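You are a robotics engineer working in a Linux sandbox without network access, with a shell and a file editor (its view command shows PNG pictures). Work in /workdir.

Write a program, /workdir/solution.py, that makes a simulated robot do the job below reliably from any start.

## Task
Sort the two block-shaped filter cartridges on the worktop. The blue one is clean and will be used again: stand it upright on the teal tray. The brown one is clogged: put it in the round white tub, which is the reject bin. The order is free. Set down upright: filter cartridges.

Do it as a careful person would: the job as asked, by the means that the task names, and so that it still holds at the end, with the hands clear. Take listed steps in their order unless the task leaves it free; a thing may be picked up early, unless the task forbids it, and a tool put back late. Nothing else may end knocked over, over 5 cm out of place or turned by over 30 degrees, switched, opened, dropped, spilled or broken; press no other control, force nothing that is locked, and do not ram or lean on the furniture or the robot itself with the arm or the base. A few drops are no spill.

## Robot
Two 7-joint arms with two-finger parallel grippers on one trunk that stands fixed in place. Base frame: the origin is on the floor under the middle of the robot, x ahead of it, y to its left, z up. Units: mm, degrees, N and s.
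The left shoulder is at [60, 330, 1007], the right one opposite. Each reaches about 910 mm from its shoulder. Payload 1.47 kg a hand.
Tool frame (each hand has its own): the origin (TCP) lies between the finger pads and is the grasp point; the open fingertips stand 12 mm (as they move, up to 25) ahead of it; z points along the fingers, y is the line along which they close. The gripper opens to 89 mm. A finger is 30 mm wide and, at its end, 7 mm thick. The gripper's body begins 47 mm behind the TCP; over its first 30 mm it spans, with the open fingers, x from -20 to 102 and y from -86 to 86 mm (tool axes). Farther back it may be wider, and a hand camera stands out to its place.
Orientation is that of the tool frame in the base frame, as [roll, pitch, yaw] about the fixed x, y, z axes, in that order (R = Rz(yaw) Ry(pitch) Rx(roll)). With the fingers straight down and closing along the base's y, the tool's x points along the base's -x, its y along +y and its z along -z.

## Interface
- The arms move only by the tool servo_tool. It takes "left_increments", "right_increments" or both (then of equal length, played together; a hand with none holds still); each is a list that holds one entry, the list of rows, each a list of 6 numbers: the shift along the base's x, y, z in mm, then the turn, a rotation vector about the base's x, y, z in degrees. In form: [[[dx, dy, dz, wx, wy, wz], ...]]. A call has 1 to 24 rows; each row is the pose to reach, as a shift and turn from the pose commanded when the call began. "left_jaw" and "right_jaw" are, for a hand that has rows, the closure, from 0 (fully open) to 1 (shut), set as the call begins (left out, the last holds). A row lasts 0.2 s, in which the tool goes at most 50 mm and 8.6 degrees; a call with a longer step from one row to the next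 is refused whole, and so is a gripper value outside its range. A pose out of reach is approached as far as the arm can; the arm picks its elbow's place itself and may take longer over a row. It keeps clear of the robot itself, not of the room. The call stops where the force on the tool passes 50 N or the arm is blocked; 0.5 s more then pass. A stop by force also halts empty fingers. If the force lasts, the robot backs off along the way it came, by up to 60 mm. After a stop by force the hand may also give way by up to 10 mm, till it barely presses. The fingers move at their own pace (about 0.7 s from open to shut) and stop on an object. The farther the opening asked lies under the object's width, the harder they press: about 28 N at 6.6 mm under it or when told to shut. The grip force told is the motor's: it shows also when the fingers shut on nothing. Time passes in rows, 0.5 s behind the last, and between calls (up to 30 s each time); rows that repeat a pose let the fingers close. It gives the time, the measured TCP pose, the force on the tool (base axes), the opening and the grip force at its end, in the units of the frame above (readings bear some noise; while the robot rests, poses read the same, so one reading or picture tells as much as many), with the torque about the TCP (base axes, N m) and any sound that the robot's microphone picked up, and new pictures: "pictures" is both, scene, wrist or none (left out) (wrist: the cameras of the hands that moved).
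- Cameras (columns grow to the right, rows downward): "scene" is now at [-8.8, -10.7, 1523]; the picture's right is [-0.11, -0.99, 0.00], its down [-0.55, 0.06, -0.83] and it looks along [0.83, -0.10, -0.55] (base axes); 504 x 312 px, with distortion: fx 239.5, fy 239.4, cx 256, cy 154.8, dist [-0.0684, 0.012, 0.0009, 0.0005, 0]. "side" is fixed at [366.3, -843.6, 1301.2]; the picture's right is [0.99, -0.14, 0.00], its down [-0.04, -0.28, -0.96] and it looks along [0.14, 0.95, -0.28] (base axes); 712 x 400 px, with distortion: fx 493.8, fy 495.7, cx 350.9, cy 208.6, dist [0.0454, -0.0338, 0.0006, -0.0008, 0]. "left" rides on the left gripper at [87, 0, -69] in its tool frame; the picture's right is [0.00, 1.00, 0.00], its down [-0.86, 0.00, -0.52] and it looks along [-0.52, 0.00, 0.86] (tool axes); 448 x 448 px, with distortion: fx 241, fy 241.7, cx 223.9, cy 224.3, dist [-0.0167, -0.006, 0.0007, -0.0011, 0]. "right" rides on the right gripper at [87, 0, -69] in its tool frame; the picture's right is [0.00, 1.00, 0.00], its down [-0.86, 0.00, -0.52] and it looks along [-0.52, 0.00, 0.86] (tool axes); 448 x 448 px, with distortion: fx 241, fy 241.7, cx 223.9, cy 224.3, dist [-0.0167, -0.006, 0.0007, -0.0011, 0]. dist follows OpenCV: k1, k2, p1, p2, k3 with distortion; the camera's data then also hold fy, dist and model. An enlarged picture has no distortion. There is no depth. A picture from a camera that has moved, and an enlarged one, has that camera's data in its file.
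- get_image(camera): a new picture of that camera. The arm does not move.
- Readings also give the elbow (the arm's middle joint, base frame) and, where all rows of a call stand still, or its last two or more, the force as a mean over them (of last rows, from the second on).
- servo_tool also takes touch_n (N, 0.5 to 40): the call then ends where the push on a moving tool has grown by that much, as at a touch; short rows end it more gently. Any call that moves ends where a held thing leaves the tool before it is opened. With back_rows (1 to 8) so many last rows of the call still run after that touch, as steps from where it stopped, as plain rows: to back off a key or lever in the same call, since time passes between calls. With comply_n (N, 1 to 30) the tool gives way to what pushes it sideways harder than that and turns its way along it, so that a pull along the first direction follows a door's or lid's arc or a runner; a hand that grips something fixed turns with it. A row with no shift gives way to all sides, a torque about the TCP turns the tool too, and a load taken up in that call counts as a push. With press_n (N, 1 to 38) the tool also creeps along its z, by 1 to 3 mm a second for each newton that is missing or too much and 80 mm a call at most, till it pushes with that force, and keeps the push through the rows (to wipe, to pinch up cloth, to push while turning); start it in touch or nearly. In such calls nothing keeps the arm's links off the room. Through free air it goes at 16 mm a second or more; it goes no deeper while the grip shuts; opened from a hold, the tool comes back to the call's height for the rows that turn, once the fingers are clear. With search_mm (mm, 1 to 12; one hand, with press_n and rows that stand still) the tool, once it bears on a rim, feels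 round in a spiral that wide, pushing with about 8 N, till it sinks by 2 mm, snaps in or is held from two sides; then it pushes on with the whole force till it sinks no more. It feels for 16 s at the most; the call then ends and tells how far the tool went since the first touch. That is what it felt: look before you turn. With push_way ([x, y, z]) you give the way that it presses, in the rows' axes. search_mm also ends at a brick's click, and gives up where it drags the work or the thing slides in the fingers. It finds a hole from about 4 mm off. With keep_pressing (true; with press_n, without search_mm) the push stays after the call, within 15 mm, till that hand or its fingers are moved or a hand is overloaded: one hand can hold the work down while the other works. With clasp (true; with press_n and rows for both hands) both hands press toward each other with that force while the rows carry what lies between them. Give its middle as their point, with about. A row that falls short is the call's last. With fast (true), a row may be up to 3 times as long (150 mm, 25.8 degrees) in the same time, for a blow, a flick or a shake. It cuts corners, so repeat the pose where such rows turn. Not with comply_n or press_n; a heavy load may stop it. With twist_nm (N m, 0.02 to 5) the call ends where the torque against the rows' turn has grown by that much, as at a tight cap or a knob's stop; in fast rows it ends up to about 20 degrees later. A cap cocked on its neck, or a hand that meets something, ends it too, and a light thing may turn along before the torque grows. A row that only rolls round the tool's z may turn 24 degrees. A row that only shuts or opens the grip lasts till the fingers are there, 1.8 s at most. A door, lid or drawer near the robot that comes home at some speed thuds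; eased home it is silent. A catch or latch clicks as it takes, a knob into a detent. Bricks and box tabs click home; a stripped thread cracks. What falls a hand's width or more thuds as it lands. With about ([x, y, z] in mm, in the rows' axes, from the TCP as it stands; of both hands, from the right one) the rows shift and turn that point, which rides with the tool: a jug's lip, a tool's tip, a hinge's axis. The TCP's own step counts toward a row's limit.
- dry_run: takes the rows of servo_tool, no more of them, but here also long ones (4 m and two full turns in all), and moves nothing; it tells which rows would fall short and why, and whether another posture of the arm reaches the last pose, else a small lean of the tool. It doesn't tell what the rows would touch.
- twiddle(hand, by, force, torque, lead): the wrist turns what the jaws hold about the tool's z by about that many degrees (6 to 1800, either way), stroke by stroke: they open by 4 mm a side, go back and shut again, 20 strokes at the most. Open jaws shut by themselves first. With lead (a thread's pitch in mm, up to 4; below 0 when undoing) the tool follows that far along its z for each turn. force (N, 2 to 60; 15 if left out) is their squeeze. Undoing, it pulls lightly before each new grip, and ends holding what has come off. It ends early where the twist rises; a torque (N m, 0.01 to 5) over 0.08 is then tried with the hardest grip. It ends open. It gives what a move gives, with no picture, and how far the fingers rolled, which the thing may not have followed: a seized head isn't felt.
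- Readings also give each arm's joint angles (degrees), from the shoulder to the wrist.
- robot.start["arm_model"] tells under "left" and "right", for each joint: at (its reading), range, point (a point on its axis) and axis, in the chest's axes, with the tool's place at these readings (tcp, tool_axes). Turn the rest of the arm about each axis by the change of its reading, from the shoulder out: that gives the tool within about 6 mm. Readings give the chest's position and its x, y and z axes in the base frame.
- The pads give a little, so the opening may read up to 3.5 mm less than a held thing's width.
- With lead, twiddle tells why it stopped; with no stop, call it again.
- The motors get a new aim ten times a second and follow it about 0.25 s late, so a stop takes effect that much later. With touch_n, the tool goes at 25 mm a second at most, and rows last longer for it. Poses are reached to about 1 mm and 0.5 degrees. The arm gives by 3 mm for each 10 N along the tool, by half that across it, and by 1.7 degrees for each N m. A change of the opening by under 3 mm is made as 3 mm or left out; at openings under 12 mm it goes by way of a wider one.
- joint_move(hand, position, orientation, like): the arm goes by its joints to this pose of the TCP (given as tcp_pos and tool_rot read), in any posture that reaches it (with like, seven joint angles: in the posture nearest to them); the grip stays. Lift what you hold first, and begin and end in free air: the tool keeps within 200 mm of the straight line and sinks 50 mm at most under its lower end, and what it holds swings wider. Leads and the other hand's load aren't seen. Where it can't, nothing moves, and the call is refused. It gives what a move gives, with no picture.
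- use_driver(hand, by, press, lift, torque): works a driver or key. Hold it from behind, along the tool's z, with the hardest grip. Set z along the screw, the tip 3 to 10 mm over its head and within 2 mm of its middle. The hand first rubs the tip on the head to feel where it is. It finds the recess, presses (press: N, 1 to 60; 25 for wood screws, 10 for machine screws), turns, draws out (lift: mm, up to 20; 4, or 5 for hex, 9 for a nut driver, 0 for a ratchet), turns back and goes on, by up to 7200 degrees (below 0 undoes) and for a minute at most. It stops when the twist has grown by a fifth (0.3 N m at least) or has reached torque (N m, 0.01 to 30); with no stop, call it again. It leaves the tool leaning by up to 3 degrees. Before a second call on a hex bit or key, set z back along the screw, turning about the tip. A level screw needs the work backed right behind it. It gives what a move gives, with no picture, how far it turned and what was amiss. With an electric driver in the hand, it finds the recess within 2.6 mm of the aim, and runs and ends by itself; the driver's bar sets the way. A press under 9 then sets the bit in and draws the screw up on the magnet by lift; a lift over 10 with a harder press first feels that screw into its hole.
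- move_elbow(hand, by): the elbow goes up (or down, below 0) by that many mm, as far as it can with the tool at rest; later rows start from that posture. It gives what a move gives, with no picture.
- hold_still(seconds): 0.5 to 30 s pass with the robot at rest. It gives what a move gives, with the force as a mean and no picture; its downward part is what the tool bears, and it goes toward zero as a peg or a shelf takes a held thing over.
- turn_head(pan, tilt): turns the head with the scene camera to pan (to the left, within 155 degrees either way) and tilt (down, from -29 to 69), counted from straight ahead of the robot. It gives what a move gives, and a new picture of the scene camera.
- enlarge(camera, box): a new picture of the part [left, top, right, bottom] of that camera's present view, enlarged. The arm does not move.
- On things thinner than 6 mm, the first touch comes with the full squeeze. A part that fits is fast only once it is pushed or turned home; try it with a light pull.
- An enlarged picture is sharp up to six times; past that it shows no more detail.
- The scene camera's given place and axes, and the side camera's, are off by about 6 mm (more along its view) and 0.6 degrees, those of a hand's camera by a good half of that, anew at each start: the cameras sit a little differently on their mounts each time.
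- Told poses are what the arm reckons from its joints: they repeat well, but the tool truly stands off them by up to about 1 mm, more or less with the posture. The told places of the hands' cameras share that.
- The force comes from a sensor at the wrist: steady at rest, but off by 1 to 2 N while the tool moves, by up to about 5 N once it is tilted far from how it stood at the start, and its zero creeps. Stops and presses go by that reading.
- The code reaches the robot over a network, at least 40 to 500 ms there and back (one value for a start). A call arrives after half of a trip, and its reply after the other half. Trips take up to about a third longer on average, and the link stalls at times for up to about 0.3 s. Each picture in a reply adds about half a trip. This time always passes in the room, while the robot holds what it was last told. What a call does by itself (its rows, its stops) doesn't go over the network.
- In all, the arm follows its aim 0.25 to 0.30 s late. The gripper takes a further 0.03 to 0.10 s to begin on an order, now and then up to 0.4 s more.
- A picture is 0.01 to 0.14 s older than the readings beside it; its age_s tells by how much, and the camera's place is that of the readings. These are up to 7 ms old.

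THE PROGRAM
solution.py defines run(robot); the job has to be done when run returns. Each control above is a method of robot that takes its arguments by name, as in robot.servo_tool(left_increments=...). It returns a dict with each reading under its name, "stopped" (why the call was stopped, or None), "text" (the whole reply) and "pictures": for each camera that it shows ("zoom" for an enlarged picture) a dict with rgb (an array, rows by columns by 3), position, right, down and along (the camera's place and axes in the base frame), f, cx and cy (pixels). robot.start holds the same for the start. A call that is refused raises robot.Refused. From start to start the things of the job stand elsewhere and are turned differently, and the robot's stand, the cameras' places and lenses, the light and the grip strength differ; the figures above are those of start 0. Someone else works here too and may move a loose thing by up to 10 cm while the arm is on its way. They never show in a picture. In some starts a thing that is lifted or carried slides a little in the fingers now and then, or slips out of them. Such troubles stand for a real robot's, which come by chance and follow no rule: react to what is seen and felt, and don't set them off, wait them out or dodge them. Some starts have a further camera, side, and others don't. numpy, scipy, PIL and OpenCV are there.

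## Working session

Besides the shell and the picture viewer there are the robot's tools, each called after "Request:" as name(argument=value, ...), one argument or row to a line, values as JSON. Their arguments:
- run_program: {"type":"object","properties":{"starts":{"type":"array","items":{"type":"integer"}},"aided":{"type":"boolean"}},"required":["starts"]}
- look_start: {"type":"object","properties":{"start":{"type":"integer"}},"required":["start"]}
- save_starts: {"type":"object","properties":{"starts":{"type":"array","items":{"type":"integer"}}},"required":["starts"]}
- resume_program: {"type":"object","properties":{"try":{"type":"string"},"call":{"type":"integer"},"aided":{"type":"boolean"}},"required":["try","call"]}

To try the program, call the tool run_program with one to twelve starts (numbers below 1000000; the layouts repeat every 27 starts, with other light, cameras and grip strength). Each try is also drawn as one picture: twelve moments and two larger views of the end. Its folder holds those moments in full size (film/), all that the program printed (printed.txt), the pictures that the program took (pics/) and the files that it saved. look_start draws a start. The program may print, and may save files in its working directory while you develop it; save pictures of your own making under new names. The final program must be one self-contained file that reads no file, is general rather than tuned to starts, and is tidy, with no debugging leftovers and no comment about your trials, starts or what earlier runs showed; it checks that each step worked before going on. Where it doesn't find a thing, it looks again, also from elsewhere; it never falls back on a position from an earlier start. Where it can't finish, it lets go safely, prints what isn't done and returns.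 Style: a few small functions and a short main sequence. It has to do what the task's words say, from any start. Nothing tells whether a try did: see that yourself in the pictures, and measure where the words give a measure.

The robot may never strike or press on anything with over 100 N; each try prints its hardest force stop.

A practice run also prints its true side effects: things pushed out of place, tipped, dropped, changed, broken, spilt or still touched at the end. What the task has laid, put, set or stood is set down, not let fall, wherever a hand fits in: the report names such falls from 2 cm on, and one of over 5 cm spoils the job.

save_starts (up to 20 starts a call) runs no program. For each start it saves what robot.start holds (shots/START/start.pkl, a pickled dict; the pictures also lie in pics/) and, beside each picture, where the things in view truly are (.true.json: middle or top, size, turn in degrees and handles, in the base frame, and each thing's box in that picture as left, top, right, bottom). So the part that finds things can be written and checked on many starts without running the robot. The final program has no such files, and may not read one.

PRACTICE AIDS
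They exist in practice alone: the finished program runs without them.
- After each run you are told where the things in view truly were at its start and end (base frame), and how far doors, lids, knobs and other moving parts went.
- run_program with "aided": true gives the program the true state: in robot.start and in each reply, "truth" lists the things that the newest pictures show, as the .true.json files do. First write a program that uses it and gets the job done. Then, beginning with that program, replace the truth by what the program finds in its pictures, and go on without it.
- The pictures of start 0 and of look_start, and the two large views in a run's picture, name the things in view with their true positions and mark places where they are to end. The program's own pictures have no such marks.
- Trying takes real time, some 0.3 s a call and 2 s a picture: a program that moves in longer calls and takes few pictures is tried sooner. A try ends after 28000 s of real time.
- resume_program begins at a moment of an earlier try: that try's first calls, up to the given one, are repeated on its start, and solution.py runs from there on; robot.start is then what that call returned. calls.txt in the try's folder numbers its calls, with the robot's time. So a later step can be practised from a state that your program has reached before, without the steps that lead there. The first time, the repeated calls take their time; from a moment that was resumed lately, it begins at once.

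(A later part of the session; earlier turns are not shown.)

```bash
cd /workdir; mkdir -p dev; cat > dev/summ.py <<'E'
import pickle, json, glob, numpy as np
others=set()
for s in range(40):
    d=pickle.load(open(f'shots/{s}/start.pkl','rb'))
    T={}
    for f in glob.glob(f'shots/{s}/pics/*.true.json'):
        for t in json.load(open(f))['things']: T[t['name']]=t
    print(s, 'L',d['left_tcp_pos'],'R',d['right_tcp_pos'],'head',d['head pan, tilt'],'chest',d['chest position'], list(d['pictures']))
    for n in ['filter cartridge','clogged filter cartridge','meal tray','plastic tub']:
        t=T.pop(n,None)
        print('     ',n, t and (t['centre'],t['size'],t['yaw'],t['tilt'],t['foot_top_z']))
    print('      others',[(k,v.get('centre')) for k,v in T.items()])
E
python3 dev/summ.py
```

```text
0 L [285.0, 268.4, 1286.3] R [317.0, -49.8, 1273.1] head [-6.5, 33.4] chest [-0.1, -0.1, 1007.1] ['scene', 'right', 'left', 'side']
      filter cartridge ([598.0, 275.0, 960.0], [84.0, 34.0, 100.0], 25.0, 0, [910.0, 1010.0])
      clogged filter cartridge ([497.0, 250.0, 960.0], [84.0, 34.0, 100.0], 121.0, 0, [910.0, 1010.0])
      meal tray ([621.0, -93.0, 920.0], [410.0, 300.0, 20.0], 95.0, 0, [910.0, 930.0])
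      plastic tub ([778.0, 335.0, 980.0], [216.0, 216.0, 140.0], 88.0, 0, [910.0, 1050.0])
      others [('coffee maker lid', [142.0, 668.0, 1152.0])]
1 L [278.7, 275.1, 1296.1] R [319.9, 3.9, 1241.5] head [6.6, 45.9] chest [0.1, 0.1, 1007.0] ['scene', 'right', 'left', 'side']
      filter cartridge ([475.0, 478.0, 960.0], [84.0, 34.0, 100.0], 57.0, 0, [910.0, 1010.0])
      clogged filter cartridge ([507.0, 303.0, 960.0], [84.0, 34.0, 100.0], -39.0, 0, [910.0, 1010.0])
      meal tray ([661.0, -27.0, 920.0], [410.0, 300.0, 20.0], 26.0, 0, [910.0, 930.0])
      plastic tub ([700.0, 440.0, 980.0], [216.0, 216.0, 140.0], -6.0, 0, [910.0, 1050.0])
      others []
2 L [253.7, 195.8, 1314.9] R [319.5, -25.9, 1240.9] head [1.1, 45.7] chest [0.2, 0.1, 1007.0] ['scene', 'right', 'left', 'side']
      filter cartridge ([622.0, 307.0, 960.0], [84.0, 34.0, 100.0], -78.0, 0, [910.0, 1010.0])
      clogged filter cartridge ([471.0, 220.0, 960.0], [84.0, 34.0, 100.0], 53.0, 0, [910.0, 1010.0])
      meal tray ([585.0, -102.0, 920.0], [410.0, 300.0, 20.0], -145.0, 0, [910.0, 930.0])
      plastic tub ([770.0, 371.0, 980.0], [216.0, 216.0, 140.0], 0.0, 0, [910.0, 1050.0])
      others []
3 L [231.9, 221.1, 1303.5] R [319.5, -26.5, 1275.2] head [7.4, 37.8] chest [-0.0, 0.2, 1007.1] ['scene', 'right', 'left', 'side']
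      filter cartridge ([405.0, 167.0, 960.0], [84.0, 34.0, 100.0], 15.0, 0, [910.0, 1010.0])
      clogged filter cartridge ([552.0, 334.0, 960.0], [84.0, 34.0, 100.0], 57.0, 0, [910.0, 1010.0])
      meal tray ([463.0, -154.0, 920.0], [410.0, 300.0, 20.0], 84.0, 0, [910.0, 930.0])
      plastic tub ([752.0, 234.0, 980.0], [216.0, 216.0, 140.0], -60.0, 0, [910.0, 1050.0])
      others []
4 L [336.5, 433.7, 1287.2] R [320.4, 5.3, 1240.7] head [29.9, 35.2] chest [-0.1, 0.1, 1006.9] ['scene', 'right', 'left', 'side']
      filter cartridge ([553.0, 415.0, 960.0], [84.0, 34.0, 100.0], 145.0, 0, [910.0, 1010.0])
      clogged filter cartridge ([388.0, 199.0, 960.0], [84.0, 34.0, 100.0], 140.0, 0, [910.0, 1010.0])
      meal tray ([734.0, 54.0, 920.0], [410.0, 300.0, 20.0], 1.0, 0, [910.0, 930.0])
      plastic tub ([720.0, 393.0, 980.0], [216.0, 216.0, 140.0], 0.0, 0, [910.0, 1050.0])
      others [('two-handled beaker', [651.0, 616.0, 1416.0]), ('coffee maker lid', [92.0, 718.0, 1152.0]), ('mug', [290.0, 858.0, 1399.0])]
5 L [236.7, 215.9, 1334.0] R [319.5, -26.5, 1241.0] head [7.9, 44.4] chest [0.1, -0.0, 1007.2] ['scene', 'right', 'left', 'side']
      filter cartridge ([393.0, 361.0, 960.0], [84.0, 34.0, 100.0], -56.0, 0, [910.0, 1010.0])
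      clogged filter cartridge ([521.0, 380.0, 960.0], [84.0, 34.0, 100.0], 73.0, 0, [910.0, 1010.0])
      meal tray ([622.0, -134.0, 920.0], [410.0, 300.0, 20.0], 19.0, 0, [910.0, 930.0])
      plastic tub ([721.0, 298.0, 980.0], [216.0, 216.0, 140.0], 58.0, 0, [910.0, 1050.0])
      others []
6 L [303.0, 247.2, 1241.2] R [314.1, -66.8, 1240.8] head [-6.9, 45.2] chest [-0.0, -0.1, 1007.0] ['scene', 'right', 'left', 'side']
      filter cartridge ([537.0, 326.0, 960.0], [84.0, 34.0, 100.0], 129.0, 0, [910.0, 1010.0])
      clogged filter cartridge ([517.0, 208.0, 960.0], [84.0, 34.0, 100.0], -83.0, 0, [910.0, 1010.0])
      meal tray ([650.0, -226.0, 922.0], [410.0, 300.0, 20.0], 90.0, 0, [910.0, 933.0])
      plastic tub ([774.0, 199.0, 980.0], [216.0, 216.0, 140.0], -18.0, 0, [910.0, 1050.0])
      others []
7 L [282.4, 271.0, 1292.4] R [460.2, -47.5, 1240.9] head [5.7, 43.9] chest [-0.1, 0.2, 1007.1] ['scene', 'right', 'left', 'side']
      filter cartridge ([429.0, 420.0, 960.0], [84.0, 34.0, 100.0], -88.0, 0, [910.0, 1010.0])
      clogged filter cartridge ([413.0, 251.0, 960.0], [84.0, 34.0, 100.0], 3.0, 0, [910.0, 1010.0])
      meal tray ([627.0, -203.0, 920.0], [410.0, 300.0, 20.0], 178.0, 0, [910.0, 930.0])
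      plastic tub ([709.0, 187.0, 980.0], [216.0, 216.0, 140.0], 141.0, 0, [910.0, 1050.0])
      others []
8 L [235.2, 218.0, 1319.9] R [318.7, 32.4, 1241.2] head [15.7, 35.1] chest [-0.1, -0.1, 1007.1] ['scene', 'right', 'left', 'side']
      filter cartridge ([343.0, 483.0, 960.0], [84.0, 34.0, 100.0], -143.0, 0, [910.0, 1010.0])
      clogged filter cartridge ([511.0, 308.0, 960.0], [84.0, 34.0, 100.0], -109.0, 0, [910.0, 1010.0])
      meal tray ([677.0, -171.0, 922.0], [410.0, 300.0, 20.0], -92.0, 0, [910.0, 933.0])
      plastic tub ([715.0, 449.0, 980.0], [216.0, 216.0, 140.0], 87.0, 0, [910.0, 1050.0])
      others []
9 L [246.1, 204.8, 1329.6] R [309.3, -82.8, 1261.6] head [2.4, 44.6] chest [0.0, 0.2, 1007.1] ['scene', 'right', 'left', 'side']
      filter cartridge ([398.0, 291.0, 960.0], [84.0, 34.0, 100.0], -3.0, 0, [910.0, 1010.0])
      clogged filter cartridge ([412.0, 114.0, 960.0], [84.0, 34.0, 100.0], -92.0, 0, [910.0, 1010.0])
      meal tray ([642.0, -243.0, 922.0], [410.0, 300.0, 20.0], -78.0, 0, [910.0, 933.0])
      plastic tub ([726.0, 361.0, 980.0], [216.0, 216.0, 140.0], 118.0, 0, [910.0, 1050.0])
      others []
10 L [326.8, 458.4, 1241.5] R [317.7, 41.9, 1241.1] head [15.2, 48.9] chest [0.0, 0.1, 1006.9] ['scene', 'right', 'left', 'side']
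      filter cartridge ([474.0, 365.0, 960.0], [84.0, 34.0, 100.0], 89.0, 0, [910.0, 1010.0])
      clogged filter cartridge ([346.0, 450.0, 960.0], [84.0, 34.0, 100.0], 137.0, 0, [910.0, 1010.0])
      meal tray ([580.0, -107.0, 920.0], [410.0, 300.0, 20.0], 56.0, 0, [910.0, 930.0])
      plastic tub ([635.0, 361.0, 980.0], [216.0, 216.0, 140.0], 91.0, 0, [910.0, 1050.0])
      others [('coffee carafe', [62.0, 684.0, 1003.0])]
11 L [297.9, 254.5, 1280.7] R [461.5, -29.6, 1241.3] head [8.6, 46.2] chest [-0.1, 0.1, 1006.8] ['scene', 'right', 'left', 'side']
      filter cartridge ([471.0, 302.0, 960.0], [84.0, 34.0, 100.0], -57.0, 0, [910.0, 1010.0])
      clogged filter cartridge ([407.0, 106.0, 960.0], [84.0, 34.0, 100.0], -62.0, 0, [910.0, 1010.0])
      meal tray ([614.0, -219.0, 920.0], [410.0, 300.0, 20.0], 8.0, 0, [910.0, 930.0])
      plastic tub ([696.0, 365.0, 980.0], [216.0, 216.0, 140.0], 98.0, 0, [910.0, 1050.0])
      others []
12 L [319.0, 226.9, 1241.0] R [308.4, -86.7, 1241.7] head [-7.6, 41.1] chest [-0.2, 0.0, 1007.2] ['scene', 'right', 'left', 'side']
      filter cartridge ([462.0, 348.0, 960.0], [84.0, 34.0, 100.0], -18.0, 0, [910.0, 1010.0])
      clogged filter cartridge ([400.0, 90.0, 960.0], [84.0, 34.0, 100.0], -24.0, 0, [910.0, 1010.0])
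      meal tray ([524.0, -259.0, 920.0], [410.0, 300.0, 20.0], -174.0, 0, [910.0, 930.0])
      plastic tub ([659.0, 215.0, 980.0], [216.0, 216.0, 140.0], 20.0, 0, [910.0, 1050.0])
      others []
13 L [275.4, 278.0, 1240.8] R [462.2, -19.7, 1241.5] head [8.4, 37.5] chest [-0.0, 0.1, 1007.1] ['scene', 'right', 'left', 'side']
      filter cartridge ([499.0, 482.0, 960.0], [84.0, 34.0, 100.0], -128.0, 0, [910.0, 1010.0])
      clogged filter cartridge ([512.0, 231.0, 960.0], [84.0, 34.0, 100.0], 157.0, 0, [910.0, 1010.0])
      meal tray ([602.0, -187.0, 920.0], [410.0, 300.0, 20.0], -6.0, 0, [910.0, 930.0])
      plastic tub ([780.0, 279.0, 980.0], [216.0, 216.0, 140.0], -90.0, 0, [910.0, 1050.0])
      others []
14 L [280.5, 273.1, 1241.8] R [319.8, 14.5, 1240.9] head [2.5, 47.0] chest [-0.1, 0.1, 1007.0] ['scene', 'right', 'left', 'side']
      filter cartridge ([443.0, 487.0, 960.0], [84.0, 34.0, 100.0], -74.0, 0, [910.0, 1010.0])
      clogged filter cartridge ([406.0, 257.0, 960.0], [84.0, 34.0, 100.0], -151.0, 0, [910.0, 1010.0])
      meal tray ([620.0, -137.0, 920.0], [410.0, 300.0, 20.0], -11.0, 0, [910.0, 930.0])
      plastic tub ([652.0, 388.0, 980.0], [216.0, 216.0, 140.0], 1.0, 0, [910.0, 1050.0])
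      others []
15 L [292.1, 261.3, 1301.7] R [318.6, -32.6, 1241.0] head [3.0, 45.0] chest [-0.3, -0.1, 1007.0] ['scene', 'right', 'left', 'side']
      filter cartridge ([474.0, 399.0, 960.0], [84.0, 34.0, 100.0], -52.0, 0, [910.0, 1010.0])
      clogged filter cartridge ([467.0, 135.0, 960.0], [84.0, 34.0, 100.0], 20.0, 0, [910.0, 1010.0])
      meal tray ([651.0, -165.0, 920.0], [410.0, 300.0, 20.0], 58.0, 0, [910.0, 930.0])
      plastic tub ([713.0, 327.0, 980.0], [216.0, 216.0, 140.0], 10.0, 0, [910.0, 1050.0])
      others []
16 L [309.7, 239.6, 1275.8] R [314.0, -63.2, 1241.0] head [-2.7, 42.5] chest [-0.1, -0.2, 1007.0] ['scene', 'right', 'left', 'side']
      filter cartridge ([459.0, 183.0, 960.0], [84.0, 34.0, 100.0], 112.0, 0, [910.0, 1010.0])
      clogged filter cartridge ([648.0, 209.0, 960.0], [84.0, 34.0, 100.0], -119.0, 0, [910.0, 1010.0])
      meal tray ([672.0, -151.0, 920.0], [410.0, 300.0, 20.0], 171.0, 0, [910.0, 930.0])
      plastic tub ([828.0, 217.0, 980.0], [216.0, 216.0, 140.0], 100.0, 0, [910.0, 1050.0])
      others []
17 L [238.4, 214.3, 1340.0] R [461.8, -27.8, 1240.5] head [15.6, 35.6] chest [0.1, 0.1, 1007.0] ['scene', 'right', 'left', 'side']
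      filter cartridge ([467.0, 321.0, 960.0], [84.0, 34.0, 100.0], 119.0, 0, [910.0, 1010.0])
      clogged filter cartridge ([547.0, 258.0, 960.0], [84.0, 34.0, 100.0], -76.0, 0, [910.0, 1010.0])
      meal tray ([726.0, -66.0, 920.0], [410.0, 300.0, 20.0], 19.0, 0, [910.0, 930.0])
      plastic tub ([707.0, 397.0, 980.0], [216.0, 216.0, 140.0], -88.0, 0, [910.0, 1050.0])
      others []
18 L [241.3, 210.8, 1327.2] R [461.1, -32.4, 1240.7] head [5.4, 39.6] chest [0.0, 0.1, 1007.0] ['scene', 'right', 'left', 'side']
      filter cartridge ([405.0, 450.0, 960.0], [84.0, 34.0, 100.0], 42.0, 0, [910.0, 1010.0])
      clogged filter cartridge ([443.0, 87.0, 960.0], [84.0, 34.0, 100.0], 141.0, 0, [910.0, 1010.0])
      meal tray ([522.0, -224.0, 922.0], [410.0, 300.0, 20.0], 83.0, 0, [910.0, 933.0])
      plastic tub ([699.0, 187.0, 980.0], [216.0, 216.0, 140.0], -164.0, 0, [910.0, 1050.0])
      others []
19 L [318.4, 227.4, 1280.9] R [311.8, -73.4, 1261.2] head [3.7, 35.2] chest [0.0, -0.0, 1007.1] ['scene', 'right', 'left', 'side']
      filter cartridge ([473.0, 405.0, 960.0], [84.0, 34.0, 100.0], -109.0, 0, [910.0, 1010.0])
      clogged filter cartridge ([521.0, 83.0, 960.0], [84.0, 34.0, 100.0], -161.0, 0, [910.0, 1010.0])
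      meal tray ([691.0, -236.0, 920.0], [410.0, 300.0, 20.0], 10.0, 0, [910.0, 930.0])
      plastic tub ([766.0, 178.0, 980.0], [216.0, 216.0, 140.0], -170.0, 0, [910.0, 1050.0])
      others []
20 L [297.0, 255.4, 1241.2] R [388.0, -54.5, 1241.0] head [-10.2, 41.1] chest [-0.2, 0.0, 1006.9] ['scene', 'right', 'left', 'side']
      filter cartridge ([503.0, 302.0, 960.0], [84.0, 34.0, 100.0], -84.0, 0, [910.0, 1010.0])
      clogged filter cartridge ([482.0, 176.0, 960.0], [84.0, 34.0, 100.0], -53.0, 0, [910.0, 1010.0])
      meal tray ([601.0, -150.0, 922.0], [410.0, 300.0, 20.0], -143.0, 0, [910.0, 933.0])
      plastic tub ([715.0, 277.0, 980.0], [216.0, 216.0, 140.0], -5.0, 0, [910.0, 1050.0])
      others []
21 L [273.8, 165.3, 1296.3] R [313.4, -64.9, 1241.1] head [-3.1, 46.9] chest [0.2, -0.0, 1007.0] ['scene', 'right', 'left', 'side']
      filter cartridge ([573.0, 448.0, 960.0], [84.0, 34.0, 100.0], -63.0, 0, [910.0, 1010.0])
      clogged filter cartridge ([460.0, 71.0, 960.0], [84.0, 34.0, 100.0], 104.0, 0, [910.0, 1010.0])
      meal tray ([649.0, -247.0, 922.0], [410.0, 300.0, 20.0], -96.0, 0, [910.0, 933.0])
      plastic tub ([796.0, 166.0, 980.0], [216.0, 216.0, 140.0], 9.0, 0, [910.0, 1050.0])
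      others []
22 L [301.5, 107.9, 1269.7] R [370.3, -126.7, 1241.5] head [8.6, 38.1] chest [-0.1, -0.1, 1006.9] ['scene', 'right', 'left', 'side']
      filter cartridge ([493.0, 3.0, 960.0], [84.0, 34.0, 100.0], 160.0, 0, [910.0, 1010.0])
      clogged filter cartridge ([569.0, 112.0, 960.0], [84.0, 34.0, 100.0], 1.0, 0, [910.0, 1010.0])
      meal tray ([744.0, -185.0, 920.0], [410.0, 300.0, 20.0], 89.0, 0, [910.0, 930.0])
      plastic tub ([836.0, 184.0, 980.0], [216.0, 216.0, 140.0], 82.0, 0, [910.0, 1050.0])
      others []
23 L [320.5, 225.1, 1269.4] R [312.3, -71.3, 1290.7] head [7.9, 33.9] chest [0.1, 0.0, 1006.8] ['scene', 'right', 'left', 'side']
      filter cartridge ([464.0, 187.0, 960.0], [84.0, 34.0, 100.0], 28.0, 0, [910.0, 1010.0])
      clogged filter cartridge ([644.0, 103.0, 960.0], [84.0, 34.0, 100.0], 150.0, 0, [910.0, 1010.0])
      meal tray ([672.0, -144.0, 920.0], [410.0, 300.0, 20.0], -6.0, 0, [910.0, 930.0])
      plastic tub ([679.0, 335.0, 980.0], [216.0, 216.0, 140.0], -93.0, 0, [910.0, 1050.0])
      others []
24 L [283.7, 149.1, 1278.5] R [373.7, -118.3, 1241.1] head [8.7, 31.2] chest [0.2, -0.0, 1007.0] ['scene', 'right', 'left', 'side']
      filter cartridge ([459.0, 353.0, 960.0], [84.0, 34.0, 100.0], 96.0, 0, [910.0, 1010.0])
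      clogged filter cartridge ([496.0, 64.0, 960.0], [84.0, 34.0, 100.0], -151.0, 0, [910.0, 1010.0])
      meal tray ([743.0, -183.0, 920.0], [410.0, 300.0, 20.0], -4.0, 0, [910.0, 930.0])
      plastic tub ([853.0, 159.0, 980.0], [216.0, 216.0, 140.0], 91.0, 0, [910.0, 1050.0])
      others []
25 L [251.8, 552.3, 1302.4] R [309.1, -82.7, 1241.7] head [2.0, 40.4] chest [0.2, 0.1, 1007.1] ['scene', 'right', 'left', 'side']
      filter cartridge ([664.0, 313.0, 960.0], [84.0, 34.0, 100.0], -19.0, 0, [910.0, 1010.0])
      clogged filter cartridge ([449.0, -59.0, 960.0], [84.0, 34.0, 100.0], -166.0, 0, [910.0, 1010.0])
      meal tray ([739.0, -147.0, 920.0], [410.0, 300.0, 20.0], -2.0, 0, [910.0, 930.0])
      plastic tub ([848.0, 190.0, 980.0], [216.0, 216.0, 140.0], 0.0, 0, [910.0, 1050.0])
      others [('coffee maker lid', [92.0, 668.0, 1152.0]), ('mug', [298.0, 949.0, 1421.0]), ('coffee carafe', [112.0, 634.0, 1003.0]), ('coffee maker', [92.0, 669.0, 1030.0]), ('kettle lid', [-81.0, 627.0, 1130.0]), ('coffee maker power switch', [127.0, 554.0, 926.0]), ('hand soap dispenser pump', [215.0, 981.0, 1223.0])]
26 L [304.7, 246.8, 1277.9] R [310.2, -80.9, 1241.1] head [1.0, 38.2] chest [-0.0, -0.0, 1006.9] ['scene', 'right', 'left', 'side']
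      filter cartridge ([458.0, 423.0, 960.0], [84.0, 34.0, 100.0], -1.0, 0, [910.0, 1010.0])
      clogged filter cartridge ([496.0, 75.0, 960.0], [84.0, 34.0, 100.0], -92.0, 0, [910.0, 1010.0])
      meal tray ([632.0, -231.0, 922.0], [410.0, 300.0, 20.0], -18.0, 0, [910.0, 933.0])
      plastic tub ([672.0, 203.0, 980.0], [216.0, 216.0, 140.0], -65.0, 0, [910.0, 1050.0])
      others []
27 L [285.1, 268.0, 1271.4] R [461.3, -28.2, 1241.1] head [0.5, 34.5] chest [-0.1, 0.0, 1006.9] ['scene', 'right', 'left', 'side']
      filter cartridge ([598.0, 275.0, 960.0], [84.0, 34.0, 100.0], 25.0, 0, [910.0, 1010.0])
      clogged filter cartridge ([497.0, 250.0, 960.0], [84.0, 34.0, 100.0], 121.0, 0, [910.0, 1010.0])
      meal tray ([621.0, -93.0, 920.0], [410.0, 300.0, 20.0], 95.0, 0, [910.0, 930.0])
      plastic tub ([778.0, 335.0, 980.0], [216.0, 216.0, 140.0], 88.0, 0, [910.0, 1050.0])
      others [('coffee maker lid', [142.0, 668.0, 1152.0])]
28 L [226.1, 226.7, 1296.8] R [320.1, 11.8, 1241.1] head [7.8, 50.5] chest [0.0, -0.1, 1006.9] ['scene', 'right', 'left', 'side']
      filter cartridge ([475.0, 478.0, 960.0], [84.0, 34.0, 100.0], 57.0, 0, [910.0, 1010.0])
      clogged filter cartridge ([507.0, 303.0, 960.0], [84.0, 34.0, 100.0], -39.0, 0, [910.0, 1010.0])
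      meal tray ([661.0, -27.0, 920.0], [410.0, 300.0, 20.0], 26.0, 0, [910.0, 930.0])
      plastic tub ([700.0, 440.0, 980.0], [216.0, 216.0, 140.0], -6.0, 0, [910.0, 1050.0])
      others []
29 L [275.1, 279.6, 1241.6] R [315.6, -54.5, 1241.1] head [1.1, 44.7] chest [-0.0, 0.0, 1007.1] ['scene', 'right', 'left', 'side']
      filter cartridge ([622.0, 307.0, 960.0], [84.0, 34.0, 100.0], -78.0, 0, [910.0, 1010.0])
      clogged filter cartridge ([471.0, 220.0, 960.0], [84.0, 34.0, 100.0], 53.0, 0, [910.0, 1010.0])
      meal tray ([585.0, -102.0, 920.0], [410.0, 300.0, 20.0], -145.0, 0, [910.0, 930.0])
      plastic tub ([770.0, 371.0, 980.0], [216.0, 216.0, 140.0], 0.0, 0, [910.0, 1050.0])
      others []
30 L [308.1, 242.1, 1268.9] R [316.2, -52.7, 1241.4] head [-3.8, 45.7] chest [0.0, -0.0, 1007.0] ['scene', 'right', 'left', 'side']
      filter cartridge ([405.0, 167.0, 960.0], [84.0, 34.0, 100.0], 15.0, 0, [910.0, 1010.0])
      clogged filter cartridge ([552.0, 334.0, 960.0], [84.0, 34.0, 100.0], 57.0, 0, [910.0, 1010.0])
      meal tray ([463.0, -154.0, 920.0], [410.0, 300.0, 20.0], 84.0, 0, [910.0, 930.0])
      plastic tub ([752.0, 234.0, 980.0], [216.0, 216.0, 140.0], -60.0, 0, [910.0, 1050.0])
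      others []
31 L [174.7, 600.0, 1308.3] R [318.6, 28.2, 1240.7] head [5.3, 49.4] chest [-0.0, 0.0, 1007.0] ['scene', 'right', 'left', 'side']
      filter cartridge ([553.0, 415.0, 960.0], [84.0, 34.0, 100.0], 145.0, 0, [910.0, 1010.0])
      clogged filter cartridge ([388.0, 199.0, 960.0], [84.0, 34.0, 100.0], 140.0, 0, [910.0, 1010.0])
      meal tray ([734.0, 54.0, 920.0], [410.0, 300.0, 20.0], 1.0, 0, [910.0, 930.0])
      plastic tub ([720.0, 393.0, 980.0], [216.0, 216.0, 140.0], 0.0, 0, [910.0, 1050.0])
      others [('coffee maker lid', [92.0, 718.0, 1152.0]), ('mug', [290.0, 858.0, 1399.0]), ('kettle lid', [-81.0, 677.0, 1130.0]), ('coffee carafe', [112.0, 684.0, 1003.0]), ('coffee maker', [92.0, 719.0, 1030.0]), ('coffee maker power switch', [127.0, 604.0, 926.0]), ('kettle', [-108.0, 682.0, 1029.0]), ('hand soap dispenser pump', [215.0, 1031.0, 1223.0]), ('coffee tray', [-4.0, 697.0, 918.0])]
32 L [238.0, 213.7, 1329.0] R [319.1, -26.6, 1241.2] head [2.9, 38.8] chest [0.2, 0.1, 1007.0] ['scene', 'right', 'left', 'side']
      filter cartridge ([393.0, 361.0, 960.0], [84.0, 34.0, 100.0], -56.0, 0, [910.0, 1010.0])
      clogged filter cartridge ([521.0, 380.0, 960.0], [84.0, 34.0, 100.0], 73.0, 0, [910.0, 1010.0])
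      meal tray ([622.0, -134.0, 920.0], [410.0, 300.0, 20.0], 19.0, 0, [910.0, 930.0])
      plastic tub ([721.0, 298.0, 980.0], [216.0, 216.0, 140.0], 58.0, 0, [910.0, 1050.0])
      others []
33 L [261.2, 185.4, 1327.9] R [318.4, -34.0, 1240.7] head [-12.5, 37.8] chest [0.1, -0.1, 1006.8] ['scene', 'right', 'left', 'side']
      filter cartridge ([537.0, 326.0, 960.0], [84.0, 34.0, 100.0], 129.0, 0, [910.0, 1010.0])
      clogged filter cartridge ([517.0, 208.0, 960.0], [84.0, 34.0, 100.0], -83.0, 0, [910.0, 1010.0])
      meal tray ([650.0, -226.0, 922.0], [410.0, 300.0, 20.0], 90.0, 0, [910.0, 933.0])
      plastic tub ([774.0, 199.0, 980.0], [216.0, 216.0, 140.0], -18.0, 0, [910.0, 1050.0])
      others []
34 L [290.1, 263.2, 1286.1] R [388.0, -53.2, 1240.9] head [10.3, 48.6] chest [-0.1, 0.1, 1007.0] ['scene', 'right', 'left', 'side']
      filter cartridge ([429.0, 420.0, 960.0], [84.0, 34.0, 100.0], -88.0, 0, [910.0, 1010.0])
      clogged filter cartridge ([413.0, 251.0, 960.0], [84.0, 34.0, 100.0], 3.0, 0, [910.0, 1010.0])
      meal tray ([627.0, -203.0, 920.0], [410.0, 300.0, 20.0], 178.0, 0, [910.0, 930.0])
      plastic tub ([709.0, 187.0, 980.0], [216.0, 216.0, 140.0], 141.0, 0, [910.0, 1050.0])
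      others []
35 L [199.4, 250.0, 1344.4] R [319.8, -4.9, 1273.5] head [9.4, 44.3] chest [-0.0, 0.1, 1006.9] ['scene', 'right', 'left', 'side']
      filter cartridge ([343.0, 483.0, 960.0], [84.0, 34.0, 100.0], -143.0, 0, [910.0, 1010.0])
      clogged filter cartridge ([511.0, 308.0, 960.0], [84.0, 34.0, 100.0], -109.0, 0, [910.0, 1010.0])
      meal tray ([677.0, -171.0, 922.0], [410.0, 300.0, 20.0], -92.0, 0, [910.0, 933.0])
      plastic tub ([715.0, 449.0, 980.0], [216.0, 216.0, 140.0], 87.0, 0, [910.0, 1050.0])
      others []
36 L [251.8, 198.1, 1331.0] R [310.7, -78.8, 1241.1] head [-3.0, 45.5] chest [-0.1, 0.0, 1007.1] ['scene', 'right', 'left', 'side']
      filter cartridge ([398.0, 291.0, 960.0], [84.0, 34.0, 100.0], -3.0, 0, [910.0, 1010.0])
      clogged filter cartridge ([412.0, 114.0, 960.0], [84.0, 34.0, 100.0], -92.0, 0, [910.0, 1010.0])
      meal tray ([642.0, -243.0, 922.0], [410.0, 300.0, 20.0], -78.0, 0, [910.0, 933.0])
      plastic tub ([726.0, 361.0, 980.0], [216.0, 216.0, 140.0], 118.0, 0, [910.0, 1050.0])
      others []
37 L [260.5, 382.4, 1288.2] R [320.2, 5.5, 1240.9] head [11.4, 40.4] chest [0.0, -0.1, 1006.7] ['scene', 'right', 'left', 'side']
      filter cartridge ([474.0, 365.0, 960.0], [84.0, 34.0, 100.0], 89.0, 0, [910.0, 1010.0])
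      clogged filter cartridge ([346.0, 450.0, 960.0], [84.0, 34.0, 100.0], 137.0, 0, [910.0, 1010.0])
      meal tray ([580.0, -107.0, 920.0], [410.0, 300.0, 20.0], 56.0, 0, [910.0, 930.0])
      plastic tub ([635.0, 361.0, 980.0], [216.0, 216.0, 140.0], 91.0, 0, [910.0, 1050.0])
      others [('coffee maker lid', [42.0, 718.0, 1152.0])]
38 L [254.0, 195.0, 1322.5] R [317.0, -49.0, 1241.3] head [-2.2, 42.5] chest [0.0, 0.0, 1007.0] ['scene', 'right', 'left', 'side']
      filter cartridge ([471.0, 302.0, 960.0], [84.0, 34.0, 100.0], -57.0, 0, [910.0, 1010.0])
      clogged filter cartridge ([407.0, 106.0, 960.0], [84.0, 34.0, 100.0], -62.0, 0, [910.0, 1010.0])
      meal tray ([614.0, -219.0, 920.0], [410.0, 300.0, 20.0], 8.0, 0, [910.0, 930.0])
      plastic tub ([696.0, 365.0, 980.0], [216.0, 216.0, 140.0], 98.0, 0, [910.0, 1050.0])
      others []
39 L [318.9, 226.8, 1264.0] R [459.8, -53.6, 1242.1] head [0.5, 53.5] chest [-0.1, -0.0, 1007.0] ['scene', 'right', 'left', 'side']
      filter cartridge ([462.0, 348.0, 960.0], [84.0, 34.0, 100.0], -18.0, 0, [910.0, 1010.0])
      clogged filter cartridge ([400.0, 90.0, 960.0], [84.0, 34.0, 100.0], -24.0, 0, [910.0, 1010.0])
      meal tray ([524.0, -259.0, 920.0], [410.0, 300.0, 20.0], -174.0, 0, [910.0, 930.0])
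      plastic tub ([659.0, 215.0, 980.0], [216.0, 216.0, 140.0], 20.0, 0, [910.0, 1050.0])
      others []
```

```bash
cd /workdir; cat > dev/mont.py <<'E'
import pickle, numpy as np, cv2
for k,(a,b) in enumerate([(0,12),(12,24),(24,36)]):
    ims=[]
    for s in range(a,b):
        d=pickle.load(open(f'shots/{s}/start.pkl','rb'))
        im=np.ascontiguousarray(d['pictures']['scene']['rgb'][:,:,::-1])
        im=cv2.resize(im,(504,312))
        cv2.putText(im,str(s),(5,25),0,0.9,(0,0,255),2)
        ims.append(im)
    cv2.imwrite(f'dev/m{k}.png',np.vstack([np.hstack(ims[i:i+3]) for i in range(0,12,3)]))
E
python3 dev/mont.py
```

```text
(no output)
```

View /workdir/dev/m0.png

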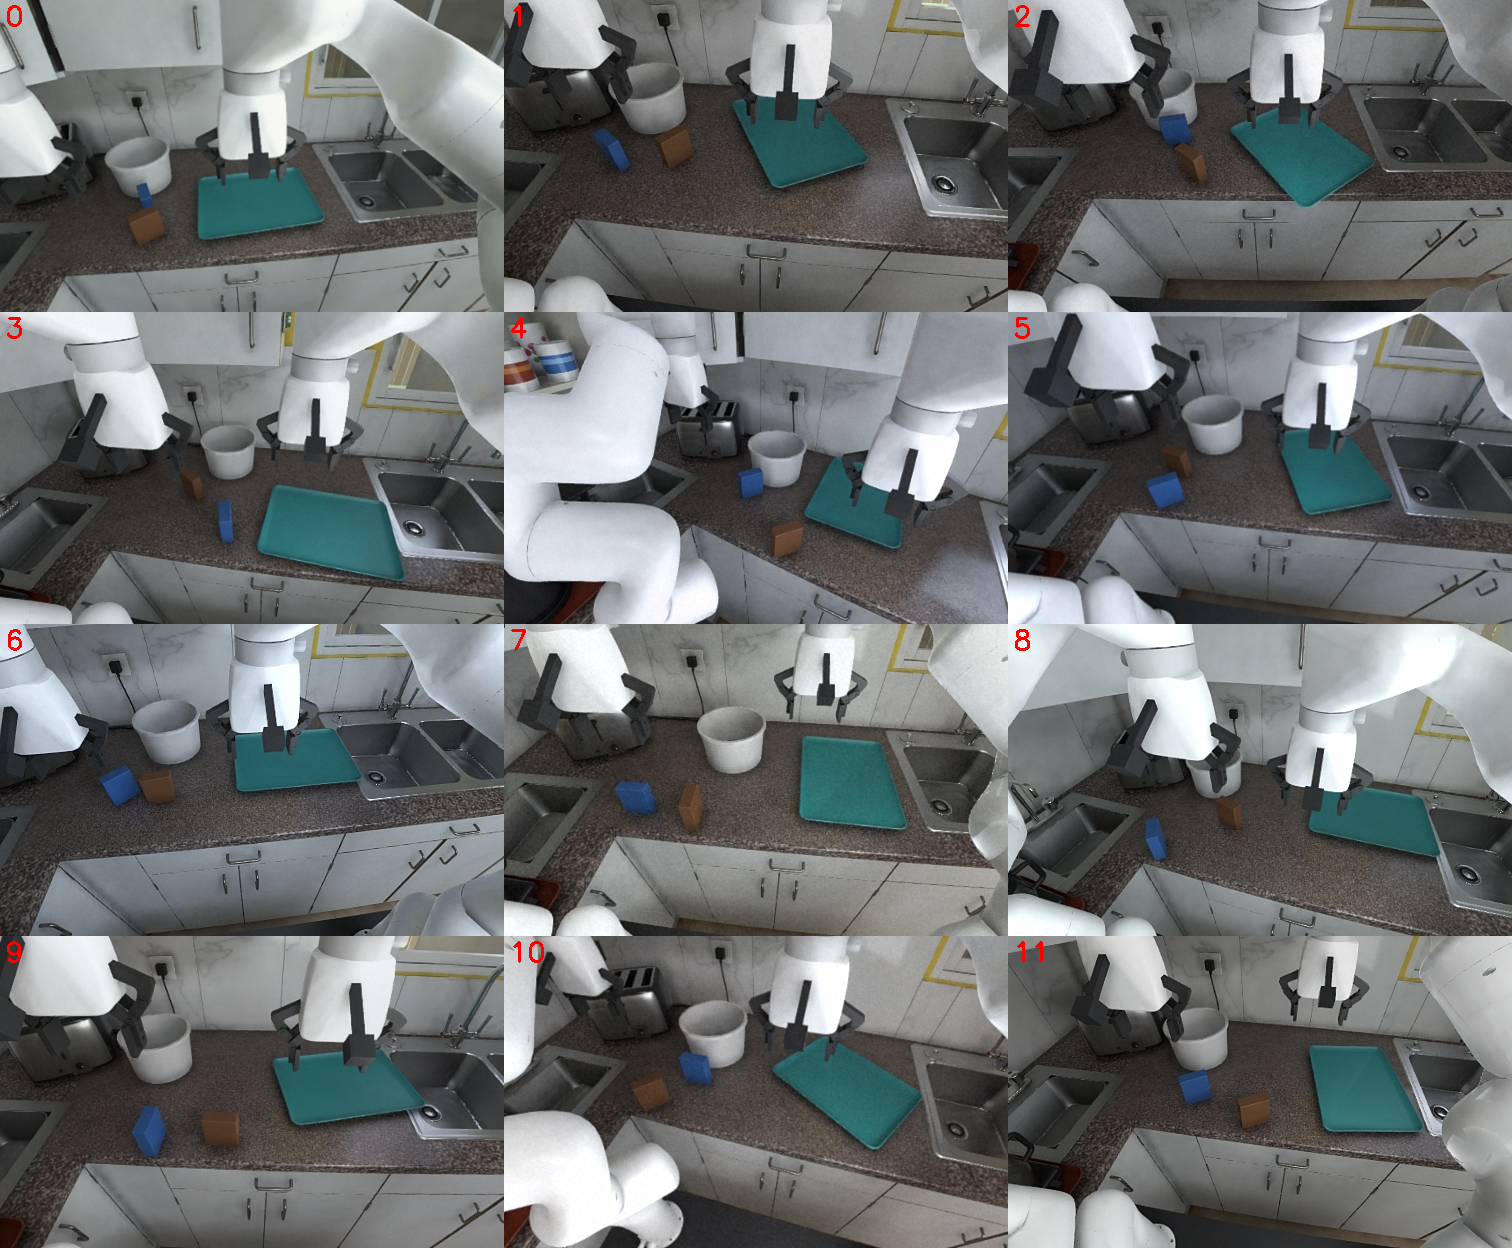

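View /workdir/dev/m1.png

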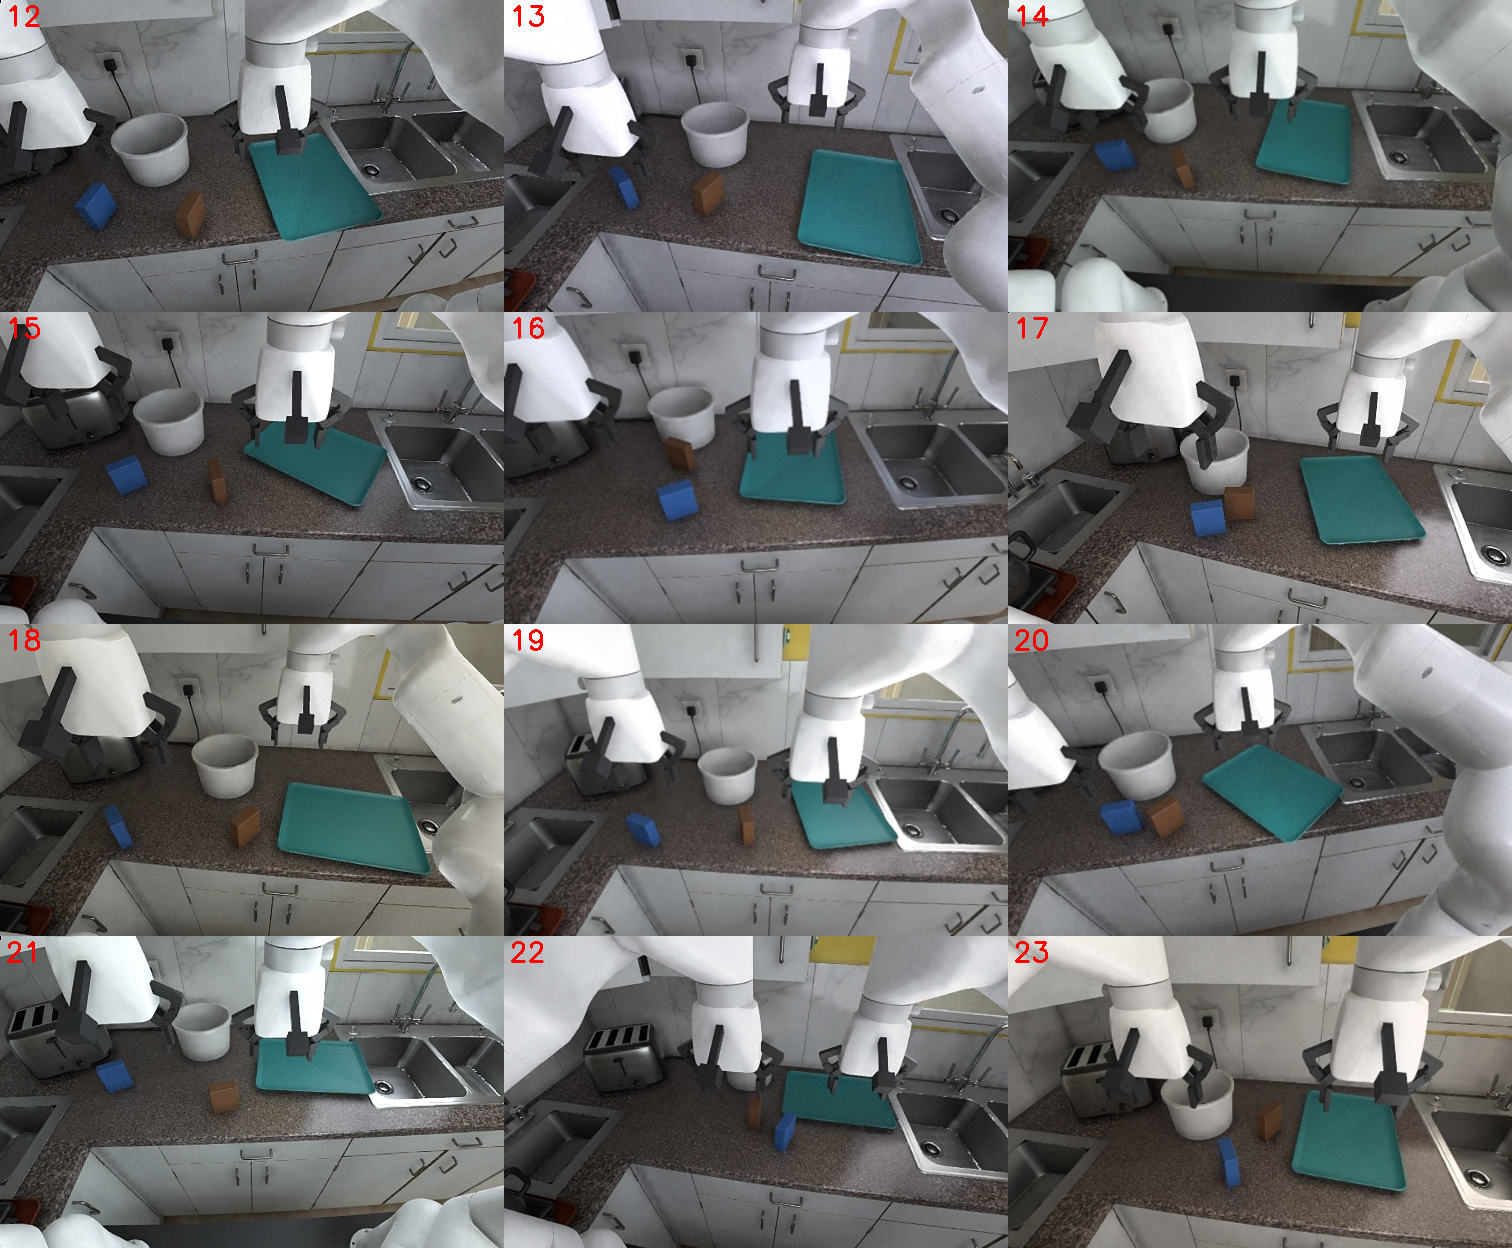

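View /workdir/dev/m2.png

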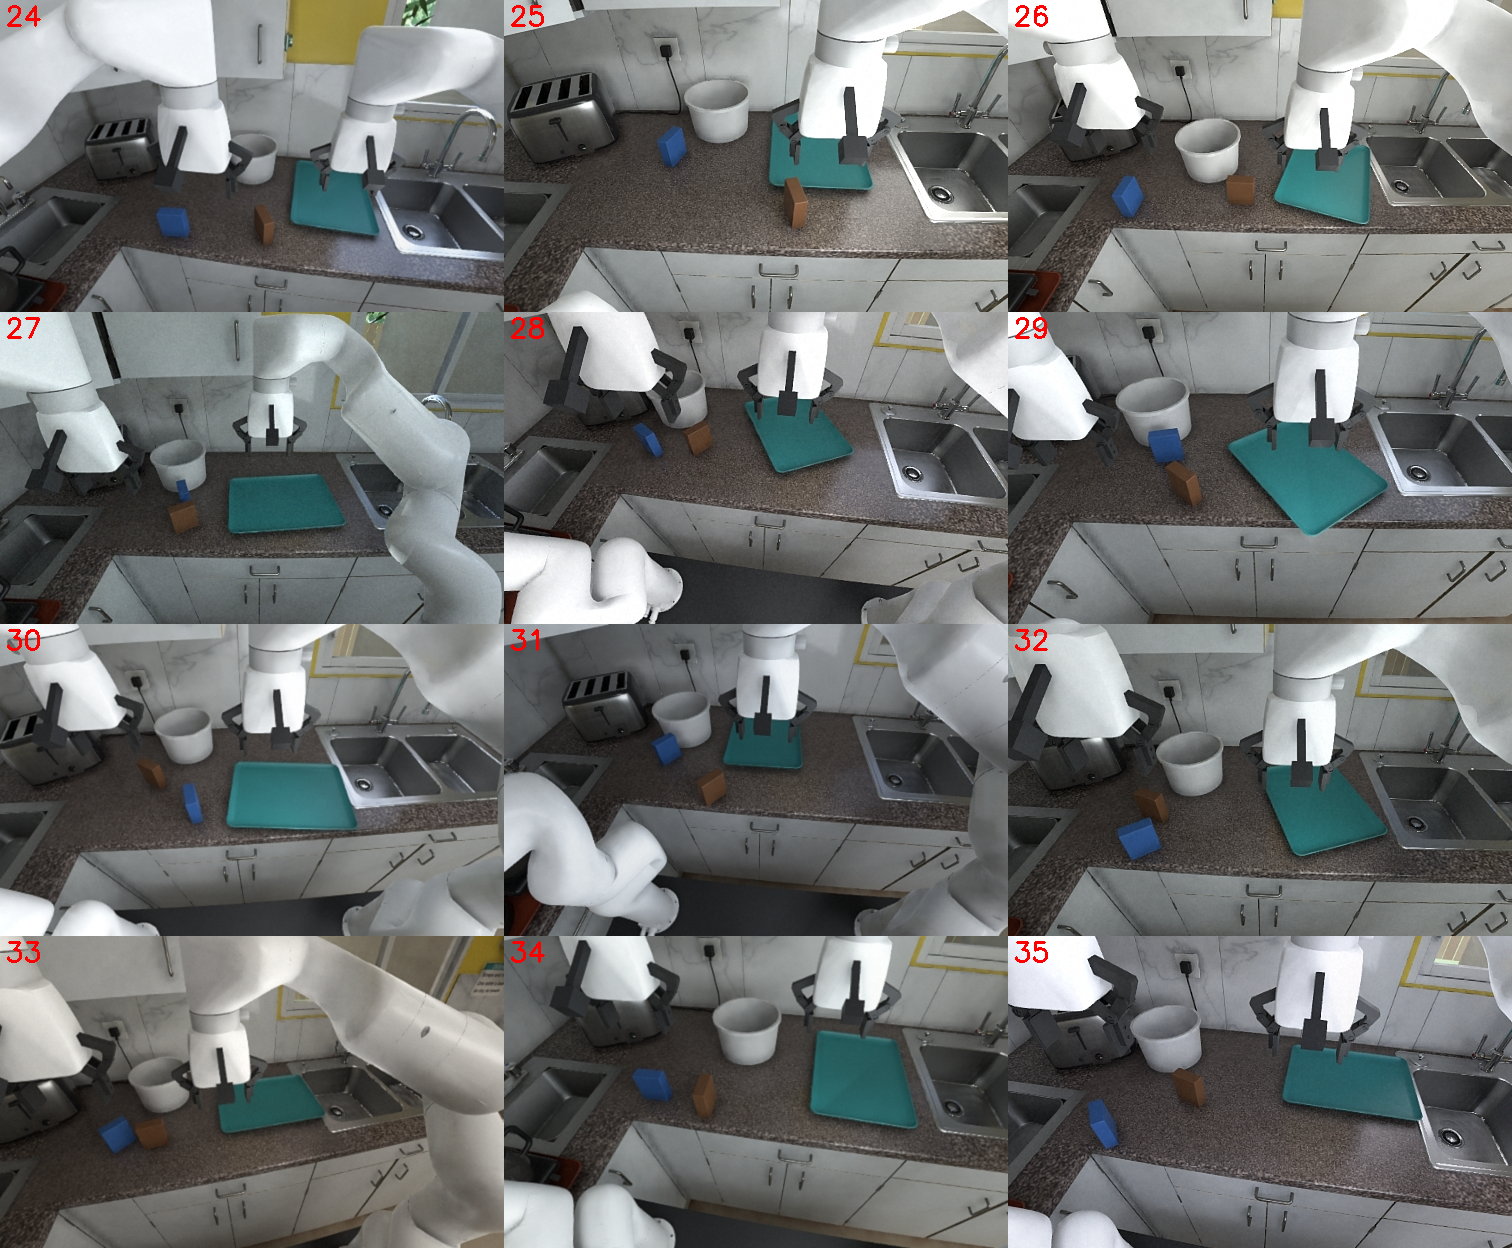

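```bash
cd /workdir; cat > dev/base.py <<'E'
import numpy as np, cv2, pickle
from scipy.spatial.transform import Rotation as Rot
def pose(r,h): return np.array(r[h+'_tcp_pos']), Rot.from_euler('xyz',r[h+'_tool_rot'],degrees=True).as_matrix()
def toolR(az,tilt):
    a,t=np.radians([az,tilt]); u=np.array([np.cos(a),np.sin(a),0]); k=np.array([0,0,1.])
    z=u*np.sin(t)-k*np.cos(t); x=u*np.cos(t)+k*np.sin(t)
    return np.stack([x,np.cross(z,x),z],1)
class B:
    def __init__(s,robot): s.robot=robot; s.r=robot.start; s.log=[]
    def rec(s,r,tag):
        s.log.append((tag,{k:v for k,v in r.items()})); return r
    def go(s,h,p,R=None,tag='',**kw):
        p0,R0=pose(s.r,h); R=R0 if R is None else R
        d=np.array(p)-p0; w=Rot.from_matrix(R@R0.T).as_rotvec(degrees=True)
        n=int(max(np.linalg.norm(d)/35,np.linalg.norm(w)/8,1))+1
        rows=[list(np.r_[d,w]*(i+1)/n) for i in range(n)]
        s.r=s.rec(s.robot.servo_tool(**{h+'_increments':[rows]},**kw),tag)
        print(tag,h,s.r['stopped'],s.r[h+'_tcp_pos'],s.r[h+'_tool_rot'],s.r[h+'_joint angles'],s.r[h+'_elbow'],s.r[h+'_ft_force'],s.r[h+'_opening'])
        return s.r
    def save(s): pickle.dump(s.log,open('log.pkl','wb'))
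E
cat dev/base.py > solution.py; cat >> solution.py <<'E'
def run(robot):
    b=B(robot)
    b.go('right',[200,-480,1280],tag='park')
    print(b.r['text'])
    for pan,tilt in [(0,10),(45,10),(90,15),(-45,20),(15,35)]:
        r=b.rec(robot.turn_head(pan=pan,tilt=tilt),f'head{pan}')
        print(pan,tilt,[t for t in r['truth'] ] if isinstance(r['truth'],list) else r['truth'])
    b.go('left',[330,280,1250],toolR(-100,0),tag='l1')
    b.go('left',[400,280,1230],toolR(0,0),tag='l2')
    b.go('left',[500,280,1200],toolR(0,30),tag='l3',pictures='both')
    b.rec(robot.get_image(camera='side'),'side')
    b.go('left',[560,280,1170],toolR(0,60),tag='l4',pictures='both')
    b.rec(robot.get_image(camera='side'),'side')
    b.go('left',[660,300,1170],toolR(0,60),tag='l5',pictures='both')
    b.rec(robot.get_image(camera='side'),'side')
    b.rec(robot.enlarge(camera='side',box=[280,60,520,260]),'zside')
    b.rec(robot.enlarge(camera='left',box=[112,112,336,336]),'zleft')
    b.go('left',[450,280,1200],toolR(0,100),tag='l6',pictures='wrist')
    b.go('left',[450,50,1200],toolR(0,100),tag='l7',pictures='wrist')
    print(robot.dry_run(left_increments=[[[600,0,0,0,0,0]]]))
    b.save()
E
```

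```text
(no output)
```

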